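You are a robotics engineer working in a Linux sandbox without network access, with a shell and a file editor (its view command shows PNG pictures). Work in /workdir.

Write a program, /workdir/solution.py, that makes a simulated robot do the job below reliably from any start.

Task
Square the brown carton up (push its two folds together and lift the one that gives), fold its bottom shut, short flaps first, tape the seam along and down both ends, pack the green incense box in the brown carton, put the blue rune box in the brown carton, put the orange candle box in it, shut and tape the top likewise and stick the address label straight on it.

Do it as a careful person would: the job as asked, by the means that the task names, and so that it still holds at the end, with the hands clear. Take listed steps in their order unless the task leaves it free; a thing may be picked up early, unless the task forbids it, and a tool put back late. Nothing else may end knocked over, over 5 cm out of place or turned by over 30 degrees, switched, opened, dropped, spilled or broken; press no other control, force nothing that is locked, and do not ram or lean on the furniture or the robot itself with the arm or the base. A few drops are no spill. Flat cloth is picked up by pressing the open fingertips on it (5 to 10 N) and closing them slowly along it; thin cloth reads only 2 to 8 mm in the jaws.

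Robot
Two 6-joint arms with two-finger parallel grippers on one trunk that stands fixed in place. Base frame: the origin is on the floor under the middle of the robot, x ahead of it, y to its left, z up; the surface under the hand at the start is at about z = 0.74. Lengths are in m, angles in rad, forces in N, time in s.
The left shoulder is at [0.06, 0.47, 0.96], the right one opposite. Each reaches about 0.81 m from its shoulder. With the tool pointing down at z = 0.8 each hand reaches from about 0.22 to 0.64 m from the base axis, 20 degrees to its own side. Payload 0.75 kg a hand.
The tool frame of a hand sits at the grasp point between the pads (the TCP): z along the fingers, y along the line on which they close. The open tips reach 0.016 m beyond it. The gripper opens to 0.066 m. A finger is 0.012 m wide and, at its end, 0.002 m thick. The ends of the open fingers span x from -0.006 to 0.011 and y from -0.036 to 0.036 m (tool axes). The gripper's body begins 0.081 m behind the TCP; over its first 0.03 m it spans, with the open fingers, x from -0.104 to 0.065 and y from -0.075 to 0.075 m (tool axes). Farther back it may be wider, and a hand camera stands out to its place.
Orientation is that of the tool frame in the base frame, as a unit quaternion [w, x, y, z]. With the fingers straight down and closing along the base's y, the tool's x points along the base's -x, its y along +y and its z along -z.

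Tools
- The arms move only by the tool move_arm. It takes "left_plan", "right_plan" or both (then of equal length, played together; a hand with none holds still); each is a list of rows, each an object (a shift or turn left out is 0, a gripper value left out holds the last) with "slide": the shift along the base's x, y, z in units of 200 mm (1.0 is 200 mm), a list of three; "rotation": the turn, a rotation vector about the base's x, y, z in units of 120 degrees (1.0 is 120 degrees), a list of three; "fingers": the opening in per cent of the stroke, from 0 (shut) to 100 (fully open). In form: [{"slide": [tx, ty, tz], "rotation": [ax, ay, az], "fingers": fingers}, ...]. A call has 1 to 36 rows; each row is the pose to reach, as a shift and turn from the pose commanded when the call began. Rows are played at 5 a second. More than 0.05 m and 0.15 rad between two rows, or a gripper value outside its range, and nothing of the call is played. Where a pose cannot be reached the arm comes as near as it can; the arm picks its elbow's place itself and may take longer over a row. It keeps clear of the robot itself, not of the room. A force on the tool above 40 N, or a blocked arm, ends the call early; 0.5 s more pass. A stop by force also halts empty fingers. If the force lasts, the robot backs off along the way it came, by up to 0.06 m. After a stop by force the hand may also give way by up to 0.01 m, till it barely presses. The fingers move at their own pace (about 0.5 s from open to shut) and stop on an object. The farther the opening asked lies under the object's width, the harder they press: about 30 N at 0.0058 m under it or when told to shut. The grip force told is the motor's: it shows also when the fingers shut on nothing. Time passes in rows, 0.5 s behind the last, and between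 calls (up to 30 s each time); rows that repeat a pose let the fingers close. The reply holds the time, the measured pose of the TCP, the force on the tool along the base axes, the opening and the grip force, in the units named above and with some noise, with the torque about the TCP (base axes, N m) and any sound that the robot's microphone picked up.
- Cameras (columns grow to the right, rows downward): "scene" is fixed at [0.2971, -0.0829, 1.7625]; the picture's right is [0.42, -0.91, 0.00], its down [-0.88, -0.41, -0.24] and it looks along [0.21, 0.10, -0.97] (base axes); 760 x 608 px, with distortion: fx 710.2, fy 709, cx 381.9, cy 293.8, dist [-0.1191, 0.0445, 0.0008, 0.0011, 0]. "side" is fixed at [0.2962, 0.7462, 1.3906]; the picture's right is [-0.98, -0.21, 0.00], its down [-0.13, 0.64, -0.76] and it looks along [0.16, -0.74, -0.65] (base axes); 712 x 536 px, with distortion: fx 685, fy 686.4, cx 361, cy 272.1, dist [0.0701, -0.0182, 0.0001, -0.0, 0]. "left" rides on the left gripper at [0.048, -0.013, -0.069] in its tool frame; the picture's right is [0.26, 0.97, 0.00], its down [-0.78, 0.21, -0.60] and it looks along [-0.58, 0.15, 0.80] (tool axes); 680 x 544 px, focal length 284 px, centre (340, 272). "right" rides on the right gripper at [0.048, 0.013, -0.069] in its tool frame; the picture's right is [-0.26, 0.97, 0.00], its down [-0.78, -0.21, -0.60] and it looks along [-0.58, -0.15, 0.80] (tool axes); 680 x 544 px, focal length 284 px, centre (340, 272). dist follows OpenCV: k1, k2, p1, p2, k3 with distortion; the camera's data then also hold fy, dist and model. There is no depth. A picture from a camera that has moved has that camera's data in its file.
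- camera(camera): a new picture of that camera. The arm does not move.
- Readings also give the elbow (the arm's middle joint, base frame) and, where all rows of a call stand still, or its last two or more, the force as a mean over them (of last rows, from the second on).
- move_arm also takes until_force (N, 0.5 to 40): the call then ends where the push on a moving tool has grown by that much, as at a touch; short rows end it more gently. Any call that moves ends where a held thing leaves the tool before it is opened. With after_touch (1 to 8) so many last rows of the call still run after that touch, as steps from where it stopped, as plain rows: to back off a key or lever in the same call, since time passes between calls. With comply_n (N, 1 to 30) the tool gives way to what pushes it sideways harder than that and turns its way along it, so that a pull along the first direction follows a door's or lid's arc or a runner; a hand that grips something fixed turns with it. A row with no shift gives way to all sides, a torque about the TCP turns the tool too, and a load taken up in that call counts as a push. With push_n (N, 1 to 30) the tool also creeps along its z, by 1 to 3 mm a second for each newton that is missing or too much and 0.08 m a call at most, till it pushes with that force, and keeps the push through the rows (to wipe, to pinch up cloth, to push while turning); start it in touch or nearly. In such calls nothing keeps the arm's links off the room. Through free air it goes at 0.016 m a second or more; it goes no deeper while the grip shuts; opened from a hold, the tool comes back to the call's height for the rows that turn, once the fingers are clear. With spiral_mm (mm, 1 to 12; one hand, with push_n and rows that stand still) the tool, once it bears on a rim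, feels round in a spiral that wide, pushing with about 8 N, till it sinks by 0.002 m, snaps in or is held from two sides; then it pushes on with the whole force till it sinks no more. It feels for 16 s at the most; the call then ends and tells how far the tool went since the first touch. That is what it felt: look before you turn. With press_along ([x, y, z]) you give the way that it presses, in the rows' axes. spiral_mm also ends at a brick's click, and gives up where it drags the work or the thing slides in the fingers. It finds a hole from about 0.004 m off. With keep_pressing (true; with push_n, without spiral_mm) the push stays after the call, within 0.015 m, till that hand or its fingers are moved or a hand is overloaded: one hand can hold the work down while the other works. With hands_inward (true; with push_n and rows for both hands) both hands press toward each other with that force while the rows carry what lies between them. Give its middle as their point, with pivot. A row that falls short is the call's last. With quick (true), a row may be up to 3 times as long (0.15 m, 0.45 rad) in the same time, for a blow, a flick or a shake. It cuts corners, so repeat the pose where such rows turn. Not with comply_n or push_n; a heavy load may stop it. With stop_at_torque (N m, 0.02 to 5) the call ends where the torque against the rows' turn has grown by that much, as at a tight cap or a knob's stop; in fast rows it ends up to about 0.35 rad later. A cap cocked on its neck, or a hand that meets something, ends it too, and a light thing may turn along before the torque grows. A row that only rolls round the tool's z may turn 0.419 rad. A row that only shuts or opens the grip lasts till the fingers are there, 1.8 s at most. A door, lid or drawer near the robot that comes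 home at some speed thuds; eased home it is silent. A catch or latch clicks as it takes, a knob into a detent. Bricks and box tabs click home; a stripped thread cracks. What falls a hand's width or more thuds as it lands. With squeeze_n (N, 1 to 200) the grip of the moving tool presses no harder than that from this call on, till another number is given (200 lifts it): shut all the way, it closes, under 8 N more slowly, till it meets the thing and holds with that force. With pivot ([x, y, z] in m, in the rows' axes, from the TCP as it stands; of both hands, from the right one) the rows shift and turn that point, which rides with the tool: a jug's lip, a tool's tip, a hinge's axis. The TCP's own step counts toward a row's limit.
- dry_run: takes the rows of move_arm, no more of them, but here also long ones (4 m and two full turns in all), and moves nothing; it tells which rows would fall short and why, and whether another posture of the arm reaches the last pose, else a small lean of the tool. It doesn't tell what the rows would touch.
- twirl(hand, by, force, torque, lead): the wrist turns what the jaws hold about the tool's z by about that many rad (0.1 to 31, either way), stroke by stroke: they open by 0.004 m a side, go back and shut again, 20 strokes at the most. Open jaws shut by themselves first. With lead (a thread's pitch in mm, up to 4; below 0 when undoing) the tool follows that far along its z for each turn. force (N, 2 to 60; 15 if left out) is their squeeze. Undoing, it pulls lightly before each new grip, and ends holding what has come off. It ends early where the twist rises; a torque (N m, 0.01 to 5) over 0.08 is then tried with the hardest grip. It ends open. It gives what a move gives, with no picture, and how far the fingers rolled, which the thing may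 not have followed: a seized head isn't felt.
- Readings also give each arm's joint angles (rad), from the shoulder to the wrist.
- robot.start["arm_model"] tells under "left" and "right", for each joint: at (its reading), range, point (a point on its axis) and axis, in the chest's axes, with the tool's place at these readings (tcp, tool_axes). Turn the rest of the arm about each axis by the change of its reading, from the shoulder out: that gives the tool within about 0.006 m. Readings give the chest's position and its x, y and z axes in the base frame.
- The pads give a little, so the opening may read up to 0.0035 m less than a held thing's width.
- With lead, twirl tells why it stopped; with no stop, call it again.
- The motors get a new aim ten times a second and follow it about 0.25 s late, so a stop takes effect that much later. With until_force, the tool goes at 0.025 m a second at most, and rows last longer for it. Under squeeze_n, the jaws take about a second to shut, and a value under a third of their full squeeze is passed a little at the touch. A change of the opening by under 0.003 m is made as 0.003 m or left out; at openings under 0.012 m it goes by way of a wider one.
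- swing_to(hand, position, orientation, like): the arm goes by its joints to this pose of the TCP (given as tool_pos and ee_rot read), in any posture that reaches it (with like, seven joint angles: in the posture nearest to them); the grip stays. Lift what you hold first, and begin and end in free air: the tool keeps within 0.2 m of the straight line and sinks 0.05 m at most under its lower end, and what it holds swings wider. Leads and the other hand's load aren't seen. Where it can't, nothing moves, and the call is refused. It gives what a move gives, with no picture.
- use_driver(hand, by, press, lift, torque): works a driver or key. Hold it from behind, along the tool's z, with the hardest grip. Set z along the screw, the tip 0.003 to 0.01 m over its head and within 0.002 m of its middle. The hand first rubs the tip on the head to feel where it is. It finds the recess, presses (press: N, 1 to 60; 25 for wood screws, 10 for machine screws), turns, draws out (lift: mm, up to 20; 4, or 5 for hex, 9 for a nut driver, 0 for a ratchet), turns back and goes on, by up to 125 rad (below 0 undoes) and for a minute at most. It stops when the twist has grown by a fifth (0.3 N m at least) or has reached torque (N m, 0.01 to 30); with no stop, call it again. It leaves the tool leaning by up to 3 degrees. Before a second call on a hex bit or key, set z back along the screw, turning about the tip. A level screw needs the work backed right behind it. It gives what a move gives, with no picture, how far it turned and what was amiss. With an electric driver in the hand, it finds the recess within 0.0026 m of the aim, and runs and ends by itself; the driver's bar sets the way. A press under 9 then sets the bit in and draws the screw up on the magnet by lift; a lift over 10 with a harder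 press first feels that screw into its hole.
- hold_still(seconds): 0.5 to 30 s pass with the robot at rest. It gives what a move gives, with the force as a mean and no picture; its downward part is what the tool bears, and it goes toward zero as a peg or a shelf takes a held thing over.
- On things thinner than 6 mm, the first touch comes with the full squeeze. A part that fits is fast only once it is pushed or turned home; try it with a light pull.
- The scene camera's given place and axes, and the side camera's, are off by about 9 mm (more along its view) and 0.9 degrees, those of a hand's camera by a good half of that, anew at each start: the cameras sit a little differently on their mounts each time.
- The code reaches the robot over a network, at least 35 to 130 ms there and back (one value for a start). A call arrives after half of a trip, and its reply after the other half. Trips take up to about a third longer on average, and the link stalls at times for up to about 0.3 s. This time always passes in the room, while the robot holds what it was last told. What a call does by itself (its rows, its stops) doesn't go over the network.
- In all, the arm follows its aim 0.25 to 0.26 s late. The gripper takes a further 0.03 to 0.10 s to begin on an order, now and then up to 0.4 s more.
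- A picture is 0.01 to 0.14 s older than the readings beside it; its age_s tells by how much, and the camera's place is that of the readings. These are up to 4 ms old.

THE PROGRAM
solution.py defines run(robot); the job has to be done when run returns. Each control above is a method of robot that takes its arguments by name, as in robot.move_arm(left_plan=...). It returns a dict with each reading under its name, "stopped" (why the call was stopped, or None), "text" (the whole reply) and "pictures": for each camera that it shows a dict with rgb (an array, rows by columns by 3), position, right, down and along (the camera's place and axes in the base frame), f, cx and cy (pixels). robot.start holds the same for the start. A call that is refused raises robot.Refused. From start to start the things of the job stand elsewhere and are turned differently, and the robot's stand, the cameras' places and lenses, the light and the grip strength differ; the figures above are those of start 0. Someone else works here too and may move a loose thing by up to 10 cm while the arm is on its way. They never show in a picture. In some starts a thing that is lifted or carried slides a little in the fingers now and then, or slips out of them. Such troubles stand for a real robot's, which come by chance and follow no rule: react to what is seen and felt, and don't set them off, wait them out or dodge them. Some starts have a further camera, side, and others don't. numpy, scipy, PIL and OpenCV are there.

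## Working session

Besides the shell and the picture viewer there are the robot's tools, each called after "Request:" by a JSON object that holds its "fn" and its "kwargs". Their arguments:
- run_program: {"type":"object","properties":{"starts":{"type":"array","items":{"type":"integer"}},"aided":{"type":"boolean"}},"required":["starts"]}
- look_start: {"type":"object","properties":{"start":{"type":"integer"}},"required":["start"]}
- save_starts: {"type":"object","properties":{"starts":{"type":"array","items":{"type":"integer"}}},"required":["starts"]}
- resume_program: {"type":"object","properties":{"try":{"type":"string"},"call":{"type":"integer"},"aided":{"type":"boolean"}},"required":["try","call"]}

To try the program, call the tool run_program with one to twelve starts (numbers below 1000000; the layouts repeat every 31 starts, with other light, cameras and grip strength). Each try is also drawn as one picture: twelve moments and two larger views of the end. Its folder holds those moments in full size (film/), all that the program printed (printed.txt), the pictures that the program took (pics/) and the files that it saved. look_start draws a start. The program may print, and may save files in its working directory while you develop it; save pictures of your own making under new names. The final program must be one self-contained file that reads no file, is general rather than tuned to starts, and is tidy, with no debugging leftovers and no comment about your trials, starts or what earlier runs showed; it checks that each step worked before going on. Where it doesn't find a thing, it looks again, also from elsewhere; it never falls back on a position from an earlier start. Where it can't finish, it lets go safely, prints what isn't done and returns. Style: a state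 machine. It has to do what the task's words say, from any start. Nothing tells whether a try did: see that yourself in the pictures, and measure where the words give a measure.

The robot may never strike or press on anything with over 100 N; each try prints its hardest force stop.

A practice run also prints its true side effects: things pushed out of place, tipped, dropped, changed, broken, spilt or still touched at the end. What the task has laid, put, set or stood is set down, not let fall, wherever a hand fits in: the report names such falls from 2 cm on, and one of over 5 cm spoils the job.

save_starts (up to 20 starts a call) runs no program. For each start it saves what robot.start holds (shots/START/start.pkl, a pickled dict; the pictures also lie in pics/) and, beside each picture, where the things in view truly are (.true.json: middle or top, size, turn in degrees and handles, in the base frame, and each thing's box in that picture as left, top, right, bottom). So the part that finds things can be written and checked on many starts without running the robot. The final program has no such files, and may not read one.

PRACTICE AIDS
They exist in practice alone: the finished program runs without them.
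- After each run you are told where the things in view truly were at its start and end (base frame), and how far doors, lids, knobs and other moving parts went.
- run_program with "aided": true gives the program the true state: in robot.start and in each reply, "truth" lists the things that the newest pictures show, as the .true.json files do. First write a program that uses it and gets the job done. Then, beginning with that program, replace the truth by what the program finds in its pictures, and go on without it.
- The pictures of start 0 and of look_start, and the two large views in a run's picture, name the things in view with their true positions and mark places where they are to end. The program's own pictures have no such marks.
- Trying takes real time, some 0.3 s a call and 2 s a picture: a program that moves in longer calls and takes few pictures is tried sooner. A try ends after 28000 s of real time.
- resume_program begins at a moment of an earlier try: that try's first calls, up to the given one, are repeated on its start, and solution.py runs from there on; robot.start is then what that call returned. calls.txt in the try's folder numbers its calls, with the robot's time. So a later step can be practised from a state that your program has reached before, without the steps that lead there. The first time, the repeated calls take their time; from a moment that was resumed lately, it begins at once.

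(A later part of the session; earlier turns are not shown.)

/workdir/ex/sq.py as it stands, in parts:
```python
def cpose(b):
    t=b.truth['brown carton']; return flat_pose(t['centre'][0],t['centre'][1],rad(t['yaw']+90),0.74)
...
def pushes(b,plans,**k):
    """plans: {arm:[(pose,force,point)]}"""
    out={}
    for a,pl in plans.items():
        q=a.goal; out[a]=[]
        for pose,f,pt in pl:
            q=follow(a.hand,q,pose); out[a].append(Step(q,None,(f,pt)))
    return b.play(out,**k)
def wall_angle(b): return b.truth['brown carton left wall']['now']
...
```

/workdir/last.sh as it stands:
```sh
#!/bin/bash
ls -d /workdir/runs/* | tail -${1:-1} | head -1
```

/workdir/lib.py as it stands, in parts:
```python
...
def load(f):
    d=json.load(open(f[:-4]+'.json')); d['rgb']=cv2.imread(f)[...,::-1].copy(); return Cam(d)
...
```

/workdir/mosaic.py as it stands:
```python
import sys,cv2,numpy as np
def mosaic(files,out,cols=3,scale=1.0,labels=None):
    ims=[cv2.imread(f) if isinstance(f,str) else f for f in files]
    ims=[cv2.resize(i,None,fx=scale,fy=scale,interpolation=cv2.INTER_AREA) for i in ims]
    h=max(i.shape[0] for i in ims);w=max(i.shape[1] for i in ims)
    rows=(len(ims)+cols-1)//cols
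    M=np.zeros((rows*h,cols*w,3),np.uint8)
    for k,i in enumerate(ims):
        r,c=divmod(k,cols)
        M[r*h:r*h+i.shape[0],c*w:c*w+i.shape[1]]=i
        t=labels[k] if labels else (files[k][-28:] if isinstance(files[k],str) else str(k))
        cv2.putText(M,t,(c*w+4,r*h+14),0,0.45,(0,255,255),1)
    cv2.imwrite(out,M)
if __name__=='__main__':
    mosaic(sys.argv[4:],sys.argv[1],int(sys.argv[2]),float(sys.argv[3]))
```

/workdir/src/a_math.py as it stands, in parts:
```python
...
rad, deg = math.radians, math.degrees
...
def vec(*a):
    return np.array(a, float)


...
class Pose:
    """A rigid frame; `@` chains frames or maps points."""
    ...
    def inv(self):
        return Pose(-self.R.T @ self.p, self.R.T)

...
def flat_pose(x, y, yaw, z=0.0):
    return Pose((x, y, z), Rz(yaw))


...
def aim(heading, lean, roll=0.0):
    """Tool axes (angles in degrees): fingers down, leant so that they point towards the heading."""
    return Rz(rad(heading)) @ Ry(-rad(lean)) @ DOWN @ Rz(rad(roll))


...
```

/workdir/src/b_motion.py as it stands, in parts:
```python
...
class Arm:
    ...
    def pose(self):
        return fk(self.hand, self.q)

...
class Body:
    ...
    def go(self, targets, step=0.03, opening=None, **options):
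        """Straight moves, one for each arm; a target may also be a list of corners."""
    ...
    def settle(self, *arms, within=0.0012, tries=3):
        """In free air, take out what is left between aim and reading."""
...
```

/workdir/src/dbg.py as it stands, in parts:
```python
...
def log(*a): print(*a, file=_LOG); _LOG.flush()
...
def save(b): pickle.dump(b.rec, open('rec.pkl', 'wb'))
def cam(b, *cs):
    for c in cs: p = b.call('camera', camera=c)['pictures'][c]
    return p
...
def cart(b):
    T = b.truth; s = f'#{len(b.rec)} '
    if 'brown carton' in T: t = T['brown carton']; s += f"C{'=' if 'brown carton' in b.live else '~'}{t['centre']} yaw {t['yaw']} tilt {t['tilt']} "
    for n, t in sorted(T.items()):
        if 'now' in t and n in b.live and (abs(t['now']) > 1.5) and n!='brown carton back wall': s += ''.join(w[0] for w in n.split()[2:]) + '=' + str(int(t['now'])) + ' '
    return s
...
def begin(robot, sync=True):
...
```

```bash
cd /workdir && ls && cat src/a_math.py && cat src/b_motion.py
```

```text
__pycache__
an1.py
an2.py
an3.py
an4.py
an5.py
an6.py
an7.py
ex
last.sh
lib.py
mk.sh
mosaic.py
pics
runs
shots
show.sh
solution.py
src
start0
v
import math

import cv2
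import numpy as np
from scipy import ndimage
from scipy.optimize import least_squares
from scipy.spatial.transform import Rotation

X, Y, Z = np.eye(3)
rad, deg = math.radians, math.degrees


# ------------------------------------------------------------------ geometry

def vec(*a):
    return np.array(a, float)


def norm(v):
    return float(np.linalg.norm(v))


def unit(v):
    return np.asarray(v, float) / norm(v)


def wrap(a):
    return (a + math.pi) % (2 * math.pi) - math.pi


def rv(v):
    """Rotation matrix of a rotation vector."""
    return cv2.Rodrigues(np.asarray(v, float))[0]


def lg(R):
    """Rotation vector of a rotation matrix."""
    w = vec(R[2, 1] - R[1, 2], R[0, 2] - R[2, 0], R[1, 0] - R[0, 1]) / 2
    s, c = norm(w), (R[0, 0] + R[1, 1] + R[2, 2] - 1) / 2
    if c < -0.9:
        return Rotation.from_matrix(R).as_rotvec()
    return w if s < 1e-9 else w * (math.atan2(s, c) / s)


def Rx(a):
    c, s = math.cos(a), math.sin(a)
    return np.array([[1, 0, 0], [0, c, -s], [0, s, c]])


def Ry(a):
    c, s = math.cos(a), math.sin(a)
    return np.array([[c, 0, s], [0, 1, 0], [-s, 0, c]])


def Rz(a):
    c, s = math.cos(a), math.sin(a)
    return np.array([[c, -s, 0], [s, c, 0], [0, 0, 1]])


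def from_quat(q):
    return Rotation.from_quat([q[1], q[2], q[3], q[0]]).as_matrix()


def to_quat(R):
    return [float(v) for v in np.roll(Rotation.from_matrix(R).as_quat(), 1)]


def axes_from(z, x_hint):
    """Right-handed axes with this z and with x as near to the hint as can be."""
    z = unit(z)
    x = unit(x_hint - z * (np.asarray(x_hint) @ z))
    return np.column_stack([x, np.cross(z, x), z])


class Pose:
    """A rigid frame; `@` chains frames or maps points."""

    def __init__(self, p=(0, 0, 0), R=None):
        self.p = np.array(p, float)
        self.R = np.eye(3) if R is None else R

    def __matmul__(self, other):
        if isinstance(other, Pose):
            return Pose(self.p + self.R @ other.p, self.R @ other.R)
        return np.asarray(other, float) @ self.R.T + self.p

    def inv(self):
        return Pose(-self.R.T @ self.p, self.R.T)

    def moved(self, shift):
        return Pose(self.p + shift, self.R)

    def toward(self, other, t):
        return Pose(self.p + (other.p - self.p) * t, rv(lg(other.R @ self.R.T) * t) @ self.R)

    def gap(self, other):
        return norm(other.p - self.p), norm(lg(other.R @ self.R.T))

    @property
    def yaw(self):
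        return math.atan2(self.R[1, 0], self.R[0, 0])


def flat_pose(x, y, yaw, z=0.0):
    return Pose((x, y, z), Rz(yaw))


DOWN = axes_from(-Z, -X)


def aim(heading, lean, roll=0.0):
    """Tool axes (angles in degrees): fingers down, leant so that they point towards the heading."""
    return Rz(rad(heading)) @ Ry(-rad(lean)) @ DOWN @ Rz(rad(roll))


# ------------------------------------------------------------------ arm model

HANDS = ("left", "right")
SIDE = {"left": 1.0, "right": -1.0}
UPPER_ARM, FOREARM, HAND_LENGTH, ELBOW_BEND = 0.30594, 0.3, 0.1997, 0.1974
LIMITS = np.array([[-3.054, 3.054], [-1.815, 1.2217], [0.035, 3.107],
                   [-3.054, 3.054], [-1.8326, 2.199], [-3.054, 3.054]])
STIFFNESS = vec(78, 340, 320, 48, 110, 25)
TIP = vec(0.0025, 0, 0.016)


def shoulder(hand):
    return vec(0.06, 0.47 * SIDE[hand], 0.96)


def chain(hand, q):
    """Tool pose, joint axes and a point on each axis."""
    m, s = -SIDE[hand], shoulder(hand)
    R = Rz(m * q[0]) @ Ry(q[1] + ELBOW_BEND)
    elbow, pitch = s + R[:, 2] * UPPER_ARM, R[:, 1]
    R = R @ Ry(q[2] - ELBOW_BEND)
    wrist, fore = elbow + R[:, 2] * FOREARM, R[:, 2]
    R = R @ Rz(m * q[3])
    nod = R[:, 1]
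    R = R @ Ry(q[4]) @ Rz(m * q[5])
    return (Pose(wrist + R[:, 2] * HAND_LENGTH, R), np.array([m * Z, pitch, pitch, m * fore, nod, m * R[:, 2]]),
            np.array([s, s, elbow, wrist, wrist, wrist]))


def fk(hand, q):
    return chain(hand, q)[0]


def jacobian(hand, q):
    tool, axes, points = chain(hand, q)
    return tool, np.vstack([np.cross(axes, tool.p - points).T, axes.T])


def ik(hand, pose):
    """Both wrist postures that give this pose; none where it is too far."""
    m = -SIDE[hand]
    w = pose.p - pose.R[:, 2] * HAND_LENGTH - shoulder(hand)
    c = (w @ w - UPPER_ARM ** 2 - FOREARM ** 2) / (2 * UPPER_ARM * FOREARM)
    if abs(c) > 1:
        return []
    waist, elbow = math.atan2(w[1], w[0]), math.acos(c)
    lift = math.atan2(math.hypot(w[0], w[1]), w[2]) - math.atan2(FOREARM * math.sin(elbow), UPPER_ARM + FOREARM * c)
    M = (Rz(waist) @ Ry(lift + elbow)).T @ pose.R
    nod = math.acos(max(-1.0, min(1.0, M[2, 2])))
    return [vec(m * waist, lift - ELBOW_BEND, elbow + ELBOW_BEND, m * math.atan2(s * M[1, 2], s * M[0, 2]), s * nod,
                m * math.atan2(s * M[2, 1], -s * M[2, 0])) for s in (1, -1)]


def slack(q):
    """How far the nearest joint is from its end."""
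    return float(np.min(np.minimum(q - LIMITS[:, 0], LIMITS[:, 1] - q)))


def follow(hand, q, pose):
    """The posture near q that gives the pose; damped, so that it stays calm where the wrist is straight."""
    weight = vec(1, 1, 1, 0.2, 0.2, 0.2)
    for _ in range(8):
        tool, J = jacobian(hand, q)
        error = np.r_[pose.p - tool.p, lg(pose.R @ tool.R.T)] * weight
        if norm(error) < 5e-5:
            break
        J = J * weight[:, None]
        q = np.clip(q + np.linalg.solve(J.T @ J + 0.02 ** 2 * np.eye(6), J.T @ error),
                    LIMITS[:, 0] + 0.03, LIMITS[:, 1] - 0.03)
    return q


def gravity_torque(hand, q):
    tool, axes, points = chain(hand, q)
    s, elbow, wrist = points[0], points[2], points[3]
    links = [(0.8, s + (elbow - s) * 0.7), (0.32, elbow + (wrist - elbow) * 0.35), (0.41, elbow + (wrist - elbow) * 0.8),
             (0.1, wrist + tool.R[:, 2] * 0.04), (0.55, wrist + tool.R[:, 2] * 0.1 - tool.R[:, 0] * 0.01)]
    torque, mass, moment = np.zeros(6), 0.0, np.zeros(3)
    for j in range(5, 0, -1):
        mass, moment = mass + links[j - 1][0], moment + links[j - 1][0] * links[j - 1][1]
        arm = moment - mass * points[j]
        torque[j] = 9.81 * (arm[0] * axes[j][1] - arm[1] * axes[j][0])
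    return torque


def sag_and_friction(hand, q):
    """How far a joint's command has to lead its reading: against gravity, and against friction."""
    g = gravity_torque(hand, q)
    sag = vec(0, -1.85, 0.9, 0, -1.0, 0) - vec(0, 2.85, 2.9, 16, 7, 0) * g
    return sag * 1e-3, vec(4.9, 4.0 + 1.2 * abs(g[1]), 8.5, 4.3, 3.2, 7.5) * 1e-3


# ------------------------------------------------------------------ motion

class Trouble(Exception):
    """A step did not turn out as it should."""


class Arm:
    """One soft arm: where it is, where it is meant to be, and the command that takes it there."""

    def __init__(self, hand):
        self.hand, self.side = hand, SIDE[hand]
        self.offsets = np.zeros(6)      # true joint angles less their readings
        self.mount = Pose()             # true place of the hand's camera in its told frame
        self.read = self.goal = self.sent = None
        self.rub = np.zeros(6)          # the side on which each joint's friction bears
        self.trim = np.zeros(6)         # what feedback has added to the command
        self.load = None                # (weight in N, its place in the tool frame)
        self.width = self.squeeze = 0.0
        self.force = np.zeros(3)

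    def take(self, reply):
        q = np.delete(np.array(reply[self.hand + "_joint angles"], float), 2)
        tool, J = jacobian(self.hand, q)
        self.read = q + np.linalg.pinv(J[:3], 0.05) @ (np.array(reply[self.hand + "_tool_pos"]) - tool.p)
        self.width, self.squeeze = reply[self.hand + "_gripper_width"], reply[self.hand + "_finger_force"]
        self.force = np.array(reply[self.hand + "_wrist_force"], float)

    def restart(self, reply):
        """The robot has put its command where the arm stands."""
        self.sent = Pose(reply[self.hand + "_tool_pos"], from_quat(reply[self.hand + "_ee_rot"]))
        self.goal, self.rub, self.trim = self.q, np.zeros(6), np.zeros(6)

    @property
    def q(self):
        return self.read + self.offsets

    @property
    def pose(self):
        return fk(self.hand, self.q)

    @property
    def aim(self):
        return fk(self.hand, self.goal)

    @property
    def tip(self):
        return self.pose @ TIP

    def command(self, q, push=None):
        """The pose to ask for so that the arm goes to posture q, bearing its load and pushing with (force, point)."""
        self.rub = np.clip(self.rub + (q - self.goal) / 0.002, -1, 1)
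        self.goal = q
        sag, friction = sag_and_friction(self.hand, q)
        lead = sag + friction * self.rub + self.trim
        tool, J = jacobian(self.hand, q)
        for force, point in ([(self.load[0] * Z, self.load[1])] if self.load else []) + ([push] if push else []):
            lead = lead + J.T @ np.r_[force, np.cross(tool.R @ point, force)] / STIFFNESS
        return fk(self.hand, np.clip(q - self.offsets + lead, LIMITS[:, 0] + 0.003, LIMITS[:, 1] - 0.003))


class Step:
    """One row of a plan: a posture, with a gripper opening (m) and a push if they are wanted."""

    def __init__(self, q, opening=None, push=None):
        self.q, self.opening, self.push = q, opening, push


def line(start, end, step):
    """Poses from start (left out) to end, at most a step (m) apart."""
    shift, turn = start.gap(end)
    n = max(1, math.ceil(shift / step), math.ceil(turn / min(0.12, step * 6)))
    return [start.toward(end, (i + 1) / n) for i in range(n)]


def at_tip(point, R):
    """The tool pose that puts the fingertips at this point."""
    return Pose(point - R @ TIP, R)


class Body:
    """Both arms and the cameras, in true (calibrated) coordinates."""

    STROKE = 0.066

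    def __init__(self, robot):
        self.robot = robot
        self.arms = {hand: Arm(hand) for hand in HANDS}
        self.left, self.right = self.arms["left"], self.arms["right"]
        self.reply = robot.start
        for arm in self.arms.values():
            arm.take(self.reply)
            arm.restart(self.reply)

    def call(self, name, **arguments):
        reply = getattr(self.robot, name)(**arguments)
        if "left_tool_pos" in reply:
            self.reply = reply
            for arm in self.arms.values():
                arm.take(reply)
        return reply

    def swing(self, arm, q):
        """Go to a posture by the joints; this also fixes what the command is."""
        arm.goal, arm.rub, arm.trim = q, np.sign(q - arm.q), np.zeros(6)
        pose = arm.command(q)
        self.call("swing_to", hand=arm.hand, position=pose.p.tolist(), orientation=to_quat(pose.R),
                  like=np.insert(q - arm.offsets, 2, 0).tolist())
        arm.sent = pose

    def play(self, plans, **options):
        """Play lists of steps, one for each arm, together. Tells whether they ran to their end."""
        count = max(len(steps) for steps in plans.values())
        rows = {arm: [] for arm in plans}
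        last = {arm: arm.sent for arm in plans}
        for i in range(count):
            steps = {arm: plan[min(i, len(plan) - 1)] for arm, plan in plans.items()}
            poses = {arm: arm.command(step.q, step.push) for arm, step in steps.items()}
            gaps = [last[arm].gap(poses[arm]) for arm in plans]
            parts = max(1, max(math.ceil(max(shift / 0.048, turn / 0.145)) for shift, turn in gaps))
            for arm in plans:
                rows[arm] += [(last[arm].toward(poses[arm], (k + 1) / parts), steps[arm].opening) for k in range(parts)]
            last = poses
        for first in range(0, len(rows[next(iter(plans))]), 36):
            arguments = dict(options)
            for arm in plans:
                base, arguments[arm.hand + "_plan"] = arm.sent, []
                for arm.sent, opening in rows[arm][first:first + 36]:
                    row = {"slide": ((arm.sent.p - base.p) / 0.2).tolist(),
                           "rotation": (lg(arm.sent.R @ base.R.T) / rad(120)).tolist()}
                    if opening is not None:
                        row["fingers"] = float(np.clip(opening / self.STROKE * 100, 0, 100))
                    arguments[arm.hand + "_plan"].append(row)
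            reply = self.call("move_arm", **arguments)
            if reply["stopped"]:
                for arm in plans:
                    arm.restart(reply)
                return False
        return True

    @staticmethod
    def steps(arm, poses, opening=None, push=None):
        q, plan = arm.goal, []
        for pose in poses:
            q = follow(arm.hand, q, pose)
            plan.append(Step(q, opening, push))
        return plan

    def trace(self, paths, opening=None, **options):
        """Follow lists of poses, one list for each arm."""
        return self.play({arm: self.steps(arm, poses, opening) for arm, poses in paths.items()}, **options)

    def go(self, targets, step=0.03, opening=None, **options):
        """Straight moves, one for each arm; a target may also be a list of corners."""
        targets = {arm: t if isinstance(t, list) else [t] for arm, t in targets.items()}
        paths, last = {arm: [] for arm in targets}, {arm: arm.aim for arm in targets}
        for i in range(max(len(t) for t in targets.values())):
            ends = {arm: t[min(i, len(t) - 1)] for arm, t in targets.items()}
            n = max(len(line(last[arm], ends[arm], step)) for arm in targets)
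            for arm in targets:
                paths[arm] += [last[arm].toward(ends[arm], (k + 1) / n) for k in range(n)]
            last = ends
        return self.trace(paths, opening, **options)

    def settle(self, *arms, within=0.0012, tries=3):
        """In free air, take out what is left between aim and reading."""
        for _ in range(tries):
            off = [arm for arm in arms if norm(arm.tip - arm.aim @ TIP) > within or arm.pose.gap(arm.aim)[1] > 0.012]
            if not off:
                break
            for arm in off:
                error = arm.goal - arm.q
                matters = np.abs(error) > vec(1, 1, 1.5, 2.5, 2.5, 5) * 1e-3
                turning = matters & (np.sign(error) != np.sign(arm.rub))
                arm.rub = np.where(matters, np.sign(error), arm.rub)
                arm.trim = np.clip(arm.trim + np.where(turning, 0.3, 0.9) * error * matters, -0.06, 0.06)
            self.play({arm: [Step(arm.goal)] for arm in off})

    def grip(self, arm, opening, **options):
        return self.play({arm: [Step(arm.goal, opening)] * 2}, **options)

    def wait(self, seconds=0.5):
        self.call("hold_still", seconds=seconds)

    def joint_path(self, arm, q):
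        """Steps that turn all joints evenly to posture q."""
        start, n = arm.goal, 1
        while True:
            poses = [fk(arm.hand, start + (q - start) * i / n) for i in range(n + 1)]
            worst = max(max(shift / 0.04, turn / 0.13) for shift, turn in (a.gap(b) for a, b in zip(poses, poses[1:])))
            if worst <= 1 and np.abs(q - start).max() / n < 0.2:
                return [Step(start + (q - start) * (i + 1) / n) for i in range(n)]
            n = max(n + 1, math.ceil(n * worst))
```

```bash
cd /workdir && cat src/dbg.py && cat mk.sh show.sh && cat ex/sq.py && cat ex/e10.py ex/e11.py ex/gun.py
```

```text
# ---- debugging aids (experiments only)
import pickle
np.set_printoptions(precision=4, suppress=True, linewidth=170)
_LOG = open('log.txt', 'w')
def log(*a): print(*a, file=_LOG); _LOG.flush()
_call = Body.call
def _dcall(self, name, **kw):
    if not hasattr(self, 'rec'): self.rec = []; self.truth = {t['name']: t for t in self.robot.start.get('truth', [])}; self.live = set()
    r = _call(self, name, **kw)
    for t in r.get('truth', []): self.truth[t['name']] = t
    self.live = {t['name'] for t in r.get('truth', [])}
    self.rec.append((name, kw, {k: v for k, v in r.items() if k != 'pictures'}, {h: (a.sent.p, a.sent.R, a.goal, a.offsets) for h, a in self.arms.items()}))
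    if r.get('stopped'): log(len(self.rec), 'STOP', r['stopped'][:150])
    for k in r:
        if 'sound' in k or 'hear' in k or 'micro' in k: log(len(self.rec), k, r[k])
    return r
Body.call = _dcall
def save(b): pickle.dump(b.rec, open('rec.pkl', 'wb'))
def cam(b, *cs):
    for c in cs: p = b.call('camera', camera=c)['pictures'][c]
    return p
def st(a):
    return f"{a.hand[0]} tip={np.round(a.tip*1000).astype(int)} err={np.round((a.tip-a.aim@TIP)*1000,1)} rot={np.round(np.degrees(lg(a.pose.R@a.aim.R.T)),1)} F={np.round(a.force)} w={a.width*1000:.1f}"
def cart(b):
    T = b.truth; s = f'#{len(b.rec)} '
    if 'brown carton' in T: t = T['brown carton']; s += f"C{'=' if 'brown carton' in b.live else '~'}{t['centre']} yaw {t['yaw']} tilt {t['tilt']} "
    for n, t in sorted(T.items()):
        if 'now' in t and n in b.live and (abs(t['now']) > 1.5) and n!='brown carton back wall': s += ''.join(w[0] for w in n.split()[2:]) + '=' + str(int(t['now'])) + ' '
    return s
def best(arm, pose):
    c = [q for q in ik(arm.hand, pose) if slack(q) > 0.02]
    return min(c, key=lambda q: np.abs(q - arm.goal).sum())
def jgo(b, arm, pose): return b.play({arm: b.joint_path(arm, best(arm, pose))})
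OFF6 = {'left': np.radians([1.3, 1., -1.3, -3.6, 0.3, -1.3]), 'right': np.radians([0.5, 0.1, 0, -1.7, 0.5, -5.6])}
def begin(robot, sync=True):
    b = Body(robot)
    for h, a in b.arms.items(): a.offsets = OFF6[h]; a.goal = a.q
    if sync:
        for a in b.arms.values(): b.swing(a, a.q + vec(0, -0.03, 0, 0, 0, 0))
    else:
        for a in b.arms.values():
            a.sent = fk(a.hand, a.read + sag_and_friction(a.hand, a.read)[0])
        b.wait()
    return b
def touch(b, arms):
    """lower onto the table, give the height error"""
    pass
def gun_true(b):
    t=b.truth['red tape gun']; return f"gun{'=' if 'red tape gun' in b.live else '~'} {t['centre']} yaw {t['yaw']} tilt {t['tilt']} h {t['handles'][0]} z {t['foot_top_z']}"
def names(b): return [t for n,t in b.truth.items() if n in b.live and not any(k in n for k in('carton','box','board','cloth','feeder','label','gun'))]
#!/bin/bash
cat src/a_math.py src/b_motion.py src/dbg.py "$@" > solution.py; python3 -m py_compile solution.py
#!/bin/bash
# show.sh [cols] [scale] [grep]
d=$(./last.sh); cut -c1-220 $d/log.txt; cat $d/printed.txt | tail -8 | cut -c1-300
python3 mosaic.py v/m.png ${1:-4} ${2:-0.6} $(ls $d/pics/*.png | grep -v /000_ | grep -E "${3:-.}" | tail -${4:-12})
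def cpose(b):
    t=b.truth['brown carton']; return flat_pose(t['centre'][0],t['centre'][1],rad(t['yaw']+90),0.74)
def rep(b,t): log(t,st(b.left)); log('   ',st(b.right)); log('   ',cart(b))
def pushes(b,plans,**k):
    """plans: {arm:[(pose,force,point)]}"""
    out={}
    for a,pl in plans.items():
        q=a.goal; out[a]=[]
        for pose,f,pt in pl:
            q=follow(a.hand,q,pose); out[a].append(Step(q,None,(f,pt)))
    return b.play(out,**k)
def wall_angle(b): return b.truth['brown carton left wall']['now']
def square(b,C,upto=78):
    L,R=b.left,b.right
    def fork(p): return at_tip(C@p,C.R@aim(90,0))
    def block(p,lean): return at_tip(C@p,C.R@aim(-90,lean))
    b.go({R:fork(vec(0,-0.285,0.03)),L:block(vec(0,0.135,0.03),0)},opening=0.03); b.settle(L,R); cam(b,'side')
    b.go({R:fork(vec(0,-0.28,0.002)),L:block(vec(0,0.13,0.002),0)},0.01)
    b.go({R:fork(vec(0,-0.269,0.002)),L:block(vec(0,0.118,0.002),0)},0.005); rep(b,'in')
    def at(th,lift,F):
        t=rad(th); Ky,Kz=-0.119-0.15*math.cos(t),0.15*math.sin(t)-0.003
        sh=0.7*0.15*(1-math.cos(t)); z=max(0.002+lift,Kz)
        d=C.R@unit(vec(0,0.11-Ky,-Kz))
        return (fork(vec(0,Ky-sh,z)),d*F,TIP),(block(vec(0,0.118-sh,0.002),np.interp(th,[42,90],[0,48])),-d*F*vec(1,1,0),TIP)
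    def do(seq,name):
        a=[at(*x) for x in seq]; pushes(b,{R:[x[0] for x in a],L:[x[1] for x in a]})
        log(name,'d=%.1f'%(norm(L.tip-R.tip)*1e3),'eL',np.round((L.tip-L.aim@TIP)*1e3),'eR',np.round((R.tip-R.aim@TIP)*1e3),'F',np.round(L.force),np.round(R.force),cart(b)[-22:],wall_angle(b))
    do([(2,0,f) for f in(2,4,6,8)],'press')
    do([(2,0.004*i,8) for i in range(1,5)],'lift')
    for f in(10,12,14,16,18,20): do([(2,0.016,f)],f)
    for th in(10,14,18,24,30): do([(th-2,0.016,20-(th-10)*0.3),(th,0.016,20-(th-10)*0.3)],th)
    cam(b,'side')
    for th in range(36,upto+1,6): do([(t,0.0,np.interp(t,[30,50,80],[14,9,7])) for t in(th-3,th)],th)
    cam(b,'side')
    for i in range(1,9): do([(upto-3*i,0.0,max(0,7-1.4*i))],'ease')
    b.go({R:R.aim.moved(C.R@vec(0,-0.04,0.0)),L:L.aim.moved(C.R@vec(0,0.025,0.0))},0.008); rep(b,'free')
    b.go({R:R.aim.moved(C.R@vec(0,-0.02,0.1)),L:[L.aim.moved(C.R@vec(0,0.02,0.05)),L.aim.moved(C.R@vec(0,0.04,0.22))]}); cam(b,'side'); log(cart(b))
def run(robot):
    b=begin(robot); L,R=b.left,b.right
    square(b,flat_pose(0.465,0.035,0,0.74))
    b.wait(20); log(cart(b))
    cam(b,'side','scene')
    for n,t in b.truth.items():
        if 'carton' in n: log(n,t.get('centre'),t.get('pivot'),t.get('size'))
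    save(b)
def run(robot):
    b=begin(robot); L,R=b.left,b.right
    C=flat_pose(0.465,0.035,0,0.74)
    for ll,lr,zl in((12,0,0.002),(25,0,0.002),(25,-12,0.002),(25,20,0.002),(35,0,0.002),(25,0,-0.002)):
        def fork(p): return at_tip(C@p,C.R@aim(90,lr))
        def block(p): return at_tip(C@p,C.R@aim(-90,ll))
        zz=0.003*ll/25
        b.go({R:fork(vec(0,-0.285,0.03)),L:block(vec(0,0.135,0.03))},opening=0.03); b.settle(L,R); cam(b,'side')
        b.go({R:[fork(vec(0,-0.28,0.003)),fork(vec(0,-0.267,0.003))],L:[block(vec(0,0.13,zl+zz)),block(vec(0,0.117,zl+zz))]},0.01)
        def do(seq): pushes(b,{R:[(fork(vec(0,-0.267,0.003+h)),C.R@Y*f,TIP) for h,f in seq],L:[(block(vec(0,0.117,zl+zz)),C.R@-Y*f,TIP) for h,f in seq]})
        do([(0,3),(0,6)]+[(0.004*i,6) for i in range(1,5)]); s=f'{ll} {lr} {zl} d={norm(L.tip-R.tip)*1e3:.0f} zl={L.tip[2]*1e3:.0f}: '
        for f in(8,11,14,17,20,22):
            do([(0.016,f)]); s+=f'{wall_angle(b)} '
            if wall_angle(b)>4: break
        log(s,f,np.round(L.force),np.round(R.force))
        do([(0.016,8),(0.008,6),(0,4),(0,0)])
        b.go({R:fork(vec(0,-0.285,0.003)),L:block(vec(0,0.135,0.004))},0.01); b.go({R:fork(vec(0,-0.285,0.05)),L:block(vec(0,0.135,0.05))})
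        cam(b,'side'); C=cpose(b)
    save(b)
def gunR(th,psi):
    t=vec(math.cos(rad(th)),math.sin(rad(th)),0); gx=-(math.cos(rad(psi))*t+math.sin(rad(psi))*Z); gz=-np.cross(t,Z)
    return np.column_stack([gx,np.cross(gz,gx),gz])
GRIP=Pose((-0.175,0.032,-0.005),Ry(-rad(20))@axes_from(-Z,-X))
def take_gun(b):
    R=b.right
    G=flat_pose(0.569,-0.523,rad(27),0.778)@Pose((0.141,-0.05,0)); T=G@GRIP
    jgo(b,R,T.moved(Z*0.12)); b.go({R:T.moved(Z*0.06)},opening=0.04); b.settle(R); b.go({R:T},0.015)
    b.grip(R,0); R.load=(5.9,GRIP.inv()@vec(-0.12,0.04,0))
    b.go({R:T.moved(Z*0.03)},0.008); b.go({R:T.moved(Z*0.16)},0.015)
def gun_err(b):
    t=b.truth['red tape gun']; G=b.right.pose@GRIP.inv()
    return f"gun{'=' if 'red tape gun' in b.live else '~'} dc={np.round(G.R.T@(t['centre']-G@vec(-0.141,0.05,0))*1000)} dh={np.round(G.R.T@(t['handles'][0]-G@vec(-0.235,0.032,0))*1000)} w={b.right.width*1000:.1f}"
```

```bash
cd /workdir && python3 -c "
import json
t=json.load(open('shots/6/pics/000_scene.true.json'))
for x in t['things']: print(x)
print([k for k in t])
" | cut -c1-600; nproc; free -g; pip list 2>/dev/null | head -50
```

```text
{'name': 'brown carton', 'centre': [0.465, 0.035, 0.742], 'size': [0.22, 0.101, 0.004], 'yaw': -90.0, 'tilt': 0, 'foot_top_z': [0.74, 0.743]}
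{'name': 'green incense box', 'centre': [0.488, 0.293, 0.762], 'size': [0.15, 0.036, 0.026], 'yaw': -78.0, 'tilt': 0, 'foot_top_z': [0.749, 0.775], 'box': [96, 270, 120, 285]}
{'name': 'brown carton inside', 'top': [0.42, 0.035, 0.818], 'size': [0.208, 0.138], 'yaw': -90.0}
{'name': 'blue rune box', 'centre': [0.417, -0.432, 0.765], 'size': [0.085, 0.052, 0.032], 'yaw': -78.0, 'tilt': 0, 'foot_top_z': [0.749, 0.781], 'box': [572, 321, 638, 366]}
{'name': 'orange candle box', 'centre': [0.508, -0.388, 0.774], 'size': [0.055, 0.055, 0.05], 'yaw': -67.0, 'tilt': 0, 'foot_top_z': [0.749, 0.799], 'box': [550, 259, 604, 310]}
{'name': 'address label', 'centre': [0.622, 0.315, 0.824], 'size': [0.076, 0.114, 0.0], 'yaw': -81.0, 'tilt': 0, 'foot_top_z': [0.823, 0.825], 'box': [109, 152, 157, 223]}
{'name': 'brown carton back bottom flap', 'centre': [0.376, -0.115, 0.751], 'handles': [[0.346, -0.151, 0.751]], 'moves': 'turns', 'axis': [0.0, -1.0, 0.0], 'pivot': [0.414, -0.115, 0.751], 'now': 0.0, 'shut_open': [90.0, 0.0], 'box': [327, 336, 468, 391]}
{'name': 'brown carton left bottom flap', 'centre': [0.38, 0.07, 0.748], 'handles': [[0.35, 0.046, 0.749]], 'moves': 'turns', 'axis': [0.0, -1.0, 0.03], 'pivot': [0.418, 0.07, 0.748], 'now': 0.0, 'shut_open': [90.0, 0.0], 'box': [230, 331, 327, 382]}
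{'name': 'brown carton front bottom flap', 'centre': [0.376, 0.035, 0.742], 'handles': [[0.346, 0.071, 0.742]], 'moves': 'turns', 'axis': [0.0, 1.0, 0.0], 'pivot': [0.414, 0.035, 0.742], 'now': 0.0, 'shut_open': [90.0, 0.0], 'box': [231, 337, 370, 387]}
{'name': 'brown carton back wall', 'centre': [0.465, -0.115, 0.751], 'moves': 'turns', 'axis': [-1.0, 0.0, 0.0], 'pivot': [0.465, -0.225, 0.749], 'now': 178.0, 'shut_open': [90.0, 0.0], 'box': [328, 274, 471, 337]}
{'name': 'brown carton left wall', 'centre': [0.465, 0.07, 0.748], 'moves': 'turns', 'axis': [-1.0, 0.0, 0.0], 'pivot': [0.465, -0.005, 0.749], 'now': 2.0, 'shut_open': [90.0, 0.0], 'box': [236, 273, 333, 334]}
{'name': 'brown carton left top flap', 'centre': [0.55, 0.07, 0.748], 'handles': [[0.58, 0.07, 0.748]], 'moves': 'turns', 'axis': [0.0, 1.0, -0.03], 'pivot': [0.512, 0.07, 0.748], 'now': 0.0, 'shut_open': [90.0, 0.0], 'box': [241, 230, 334, 276]}
{'name': 'brown carton back top flap', 'centre': [0.554, -0.115, 0.751], 'handles': [[0.584, -0.115, 0.751]], 'moves': 'turns', 'axis': [0.0, 1.0, 0.0], 'pivot': [0.516, -0.115, 0.751], 'now': 0.0, 'shut_open': [90.0, 0.0], 'box': [335, 230, 469, 279]}
{'name': 'brown carton front top flap', 'centre': [0.554, 0.035, 0.742], 'handles': [[0.584, 0.035, 0.742]], 'moves': 'turns', 'axis': [0.0, -1.0, 0.0], 'pivot': [0.516, 0.035, 0.742], 'now': 0.0, 'shut_open': [90.0, 0.0], 'box': [247, 229, 338, 276]}
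{'name': 'order board', 'centre': [0.587, 0.309, 0.744], 'size': [0.19, 0.26, 0.009], 'yaw': -81.0, 'tilt': 0, 'foot_top_z': [0.74, 0.749], 'box': [91, 151, 208, 290]}
['time_s', 'things']
2
               total        used        free      shared  buff/cache   available
Mem:               3           0           3           0           0           3
Swap:              0           0           0
```

View /workdir/shots/6/pics/000_scene.png

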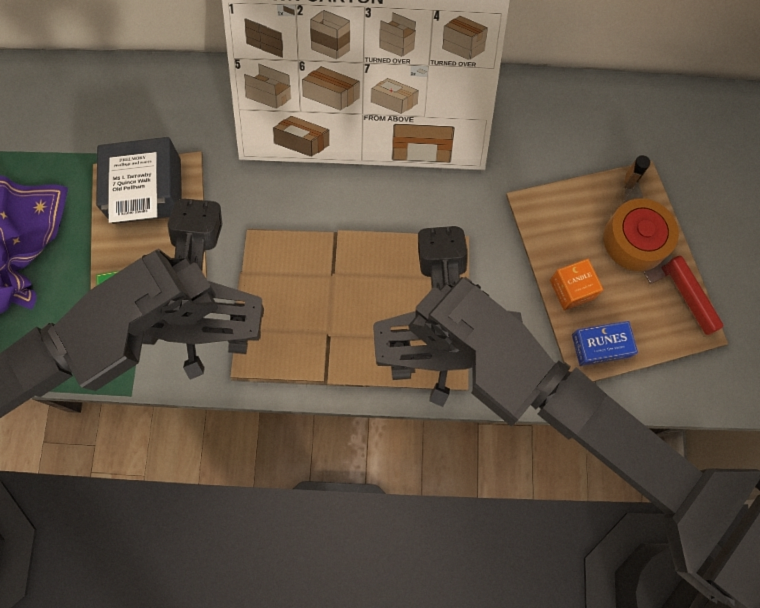

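View /workdir/shots/6/pics/000_side.png

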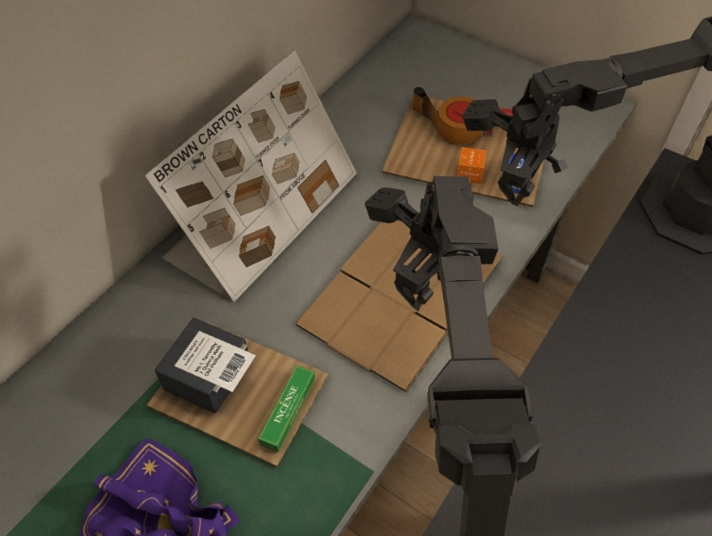

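```bash
cd /workdir && cat > ex/e12.py <<'EOF'
FC=vec(-0.006,0,0.016); RC=vec(0.006,0,0.016)
def at_pt(p,R,pt): return Pose(p-R@pt,R)
def run(robot):
    b=begin(robot); L,R=b.left,b.right
    C=flat_pose(0.465,0.035,0,0.74)
    for ll,lr,zr in((15,15,0.0095),(8,15,0.0095),(22,15,0.0095),(15,-8,0.004),(15,15,0.007),(15,15,0.011)):
        def rp(y,z): return at_pt(C@vec(0,y,z),C.R@aim(90,lr),FC)
        zl=0.012*math.sin(rad(ll))
        def lp(y,z): return at_pt(C@vec(0,y,z+zl),C.R@aim(-90,ll),FC)
        b.go({R:rp(-0.28,0.03),L:lp(0.13,0.03)},opening=0.0); b.settle(L,R); cam(b,'side')
        b.go({R:rp(-0.272,zr),L:lp(0.122,0.002)},0.01); b.settle(L,R)
        def do(seq): pushes(b,{R:[(rp(-0.26,zr+h),C.R@Y*f,FC) for h,f in seq],L:[(lp(0.11,0),C.R@-Y*f-Z*3,FC) for h,f in seq]})
        pushes(b,{R:[(rp(y,zr),Z*0,FC) for y in(-0.269,-0.266,-0.263,-0.26)],L:[(lp(y,0),-Z*3,FC) for y in(0.119,0.116,0.113,0.11)]})
        do([(0,2),(0,4),(0,6)])
        def fc(a): return np.round(C.inv()@(a.pose@FC)*1e3,1)
        s=f'{ll} {lr} {zr} L{fc(L)} R{fc(R)}: '
        do([(0.003*i,6) for i in range(1,5)])
        for f in(9,12,15,18,20,22,24):
            do([(0.012,f)]); s+=f'{wall_angle(b)} '
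            if wall_angle(b)>5: break
        log(s,f,np.round(L.force),np.round(R.force),fc(L),fc(R))
        do([(0.012,8),(0.006,6),(0,4),(0,0)])
        b.go({R:rp(-0.28,zr),L:lp(0.13,0.004)},0.01); b.go({R:rp(-0.28,0.05),L:lp(0.13,0.05)})
        cam(b,'side'); C=cpose(b); log(cart(b),wall_angle(b))
    save(b)
EOF
./mk.sh ex/sq.py ex/e12.py
```

```text
(no output)
```

Request:
{"fn": "run_program", "kwargs": {"starts": [6], "aided": true}}

```text
start 6: the program ran to its end; ended at 117 s after 128 calls; force stops 1, the hardest at 40 N; side effects: none; picture: runs/020_start6/film.png
truly, at the start (base frame, m): brown carton middle [0.465, 0.035, 0.742], turned -90.0 degrees; green incense box middle [0.488, 0.293, 0.762], turned -78.0 degrees; brown carton inside top [0.42, 0.035, 0.818], turned -90.0 degrees; blue rune box middle [0.417, -0.432, 0.765], turned -78.0 degrees; orange candle box middle [0.508, -0.388, 0.774], turned -67.0 degrees; address label middle [0.622, 0.315, 0.824], turned -81.0 degrees; brown carton back bottom flap middle [0.376, -0.115, 0.751], turned to 0.0 degrees (shut 90.0, open 0.0); brown carton left bottom flap middle [0.38, 0.07, 0.748], turned to 0.0 degrees (shut 90.0, open 0.0); brown carton front bottom flap middle [0.376, 0.035, 0.742], turned to 0.0 degrees (shut 90.0, open 0.0); brown carton back wall middle [0.465, -0.115, 0.751], turned to 178.0 degrees (shut 90.0, open 0.0); brown carton left wall middle [0.465, 0.07, 0.748], turned to 2.0 degrees (shut 90.0, open 0.0); brown carton left top flap middle [0.55, 0.07, 0.748], turned to 0.0 degrees (shut 90.0, open 0.0); brown carton back top flap middle [0.554, -0.115, 0.751], turned to 0.0 degrees (shut 90.0, open 0.0); brown carton front top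 flap middle [0.554, 0.035, 0.742], turned to 0.0 degrees (shut 90.0, open 0.0); order board middle [0.587, 0.309, 0.744], turned -81.0 degrees
truly, at the end (base frame, m): green incense box middle [0.488, 0.293, 0.762], turned -78.0 degrees; brown carton inside top [0.419, -0.112, 0.818], turned -75.0 degrees; blue rune box middle [0.426, -0.445, 0.765], turned -80.0 degrees; orange candle box middle [0.521, -0.415, 0.774], turned -79.0 degrees; address label middle [0.622, 0.315, 0.824], turned -81.0 degrees; brown carton right wall middle [0.51, -0.28, 0.744], turned to 2.0 degrees (shut 90.0, open 0.0); brown carton right bottom flap middle [0.427, -0.301, 0.745], turned to 0.2 degrees (shut 90.0, open 0.0); brown carton back wall middle [0.5, -0.245, 0.751], turned to 178.0 degrees (shut 90.0, open 0.0); brown carton right top flap middle [0.592, -0.257, 0.745], turned to 0.2 degrees (shut 90.0, open 0.0); brown carton left wall middle [0.453, -0.067, 0.748], turned to 2.0 degrees (shut 90.0, open 0.0); tape gun board middle [0.561, -0.483, 0.744], turned -75.0 degrees; brown carton back bottom flap middle [0.415, -0.268, 0.751], turned to 0.0 degrees (shut 90.0, open 0.0); brown carton back top flap middle [0.586, -0.222, 0.751], turned to -0.0 degrees (shut 90.0, open 0.0); brown carton left top flap middle [0.535, -0.045, 0.748], turned to 0.0 degrees (shut 90.0, open 0.0); brown carton left bottom flap middle [0.371, -0.088, 0.748], turned to 0.0 degrees (shut 90.0, open 0.0); red tape gun middle [0.575, -0.541, 0.778], turned 26.0 degrees
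truly, parts that move: brown carton back bottom flap turns from 90 (shut) to 0 (open) degrees: 0 at the start, 0 to 0 on the way, 0 at the end; brown carton left bottom flap turns from 90 (shut) to 0 (open) degrees: 0 at the start, 0 to 0 on the way, 0 at the end; brown carton front bottom flap turns from 90 (shut) to 0 (open) degrees: 0 at the start, 0 to 0.1 on the way, 0.1 at the end; brown carton back wall turns from 90 (shut) to 0 (open) degrees: 178 at the start, 173.7 to 178 on the way, 178 at the end; brown carton left wall turns from 90 (shut) to 0 (open) degrees: 2 at the start, 2 to 6.3 on the way, 2 at the end; brown carton left top flap turns from 90 (shut) to 0 (open) degrees: 0 at the start, 0 to 0 on the way, 0 at the end; brown carton back top flap turns from 90 (shut) to 0 (open) degrees: 0 at the start, 0 to 0 on the way, -0 at the end; brown carton front top flap turns from 90 (shut) to 0 (open) degrees: 0 at the start, 0 to 0 on the way, 0 at the end
```

```bash
cd /workdir && ./show.sh 4 0.5
```

```text
15 15 0.0095 L[ -2.4 108.9   2.3] R[  -3.4 -254.8    7.7]: 2.8 6.3  12 [-6. 15.  4.] [  2. -10.  -5.] [ -2.2 108.    2.4] [  -3.  -254.7   20.5]
#18 C~[0.465, 0.035, 0.742] yaw -90.0 tilt 0 lw=2  2.0
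8 15 0.0095 L[ -2.5 109.7   0. ] R[  -3.1 -254.4    9.9]: 2.0 2.0 2.0 2.0 2.0 2.0 2.0  24 [-3.  3.  1.] [-1. -1. -3.] [-41.8  48.7   6.4] [ -27.9 -198.6   32.3]
#39 C=[0.458, -0.028, 0.742] yaw -83.0 tilt 0 lw=2  2.0
22 15 0.0095 L[  0.7 111.9   4. ] R[   1.2 -251.3   10.4]: 2.0 2.0 2.0 2.0 2.0 2.0 2.0  24 [-5.  6.  2.] [ 6.  2. -4.] [-40.4  65.6  12.8] [ -17.8 -185.5   29.5]
#61 C=[0.457, -0.072, 0.742] yaw -78.0 tilt 0 lw=2  2.0
71 STOP stopped in row 4 (right hand): the force on the tool passed its limit at 40 N (the readings are from after the stop); the commanded pose is now the me
15 -8 0.004 L[ -1.8 103.6   6.8] R[   4.9 -237.8   12.3]: 2.0 2.0 2.0 2.0 2.0 2.0 2.0  24 [ 4.  5. -5.] [ 5.  1. -3.] [-18.1  84.9  13.7] [  -4.5 -174.9   28.8]
#84 C~[0.457, -0.072, 0.742] yaw -78.0 tilt 0 lw=2  2.0
15 15 0.007 L[-11.4 101.3   2.3] R[   4.4 -269.3   11.7]: 2.0 2.0 2.0 2.0 2.0 2.0 2.0  24 [-1.  7.  1.] [ 8. -1.  1.] [-28.1  84.4   6.7] [ -17.6 -195.1   13.9]
#107 C~[0.457, -0.072, 0.742] yaw -78.0 tilt 0 lw=2  2.0
15 15 0.011 L[-11.1 101.3   2.6] R[   0.2 -245.    11.1]: 2.0 2.0 2.0 2.0 2.0 2.0 2.0  24 [-3.  4. -1.] [ 8.  2. -4.] [-39.7  75.3   8.8] [ -12.5 -179.9   28.4]
#128 C~[0.457, -0.072, 0.742] yaw -78.0 tilt 0 lw=2  2.0
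```

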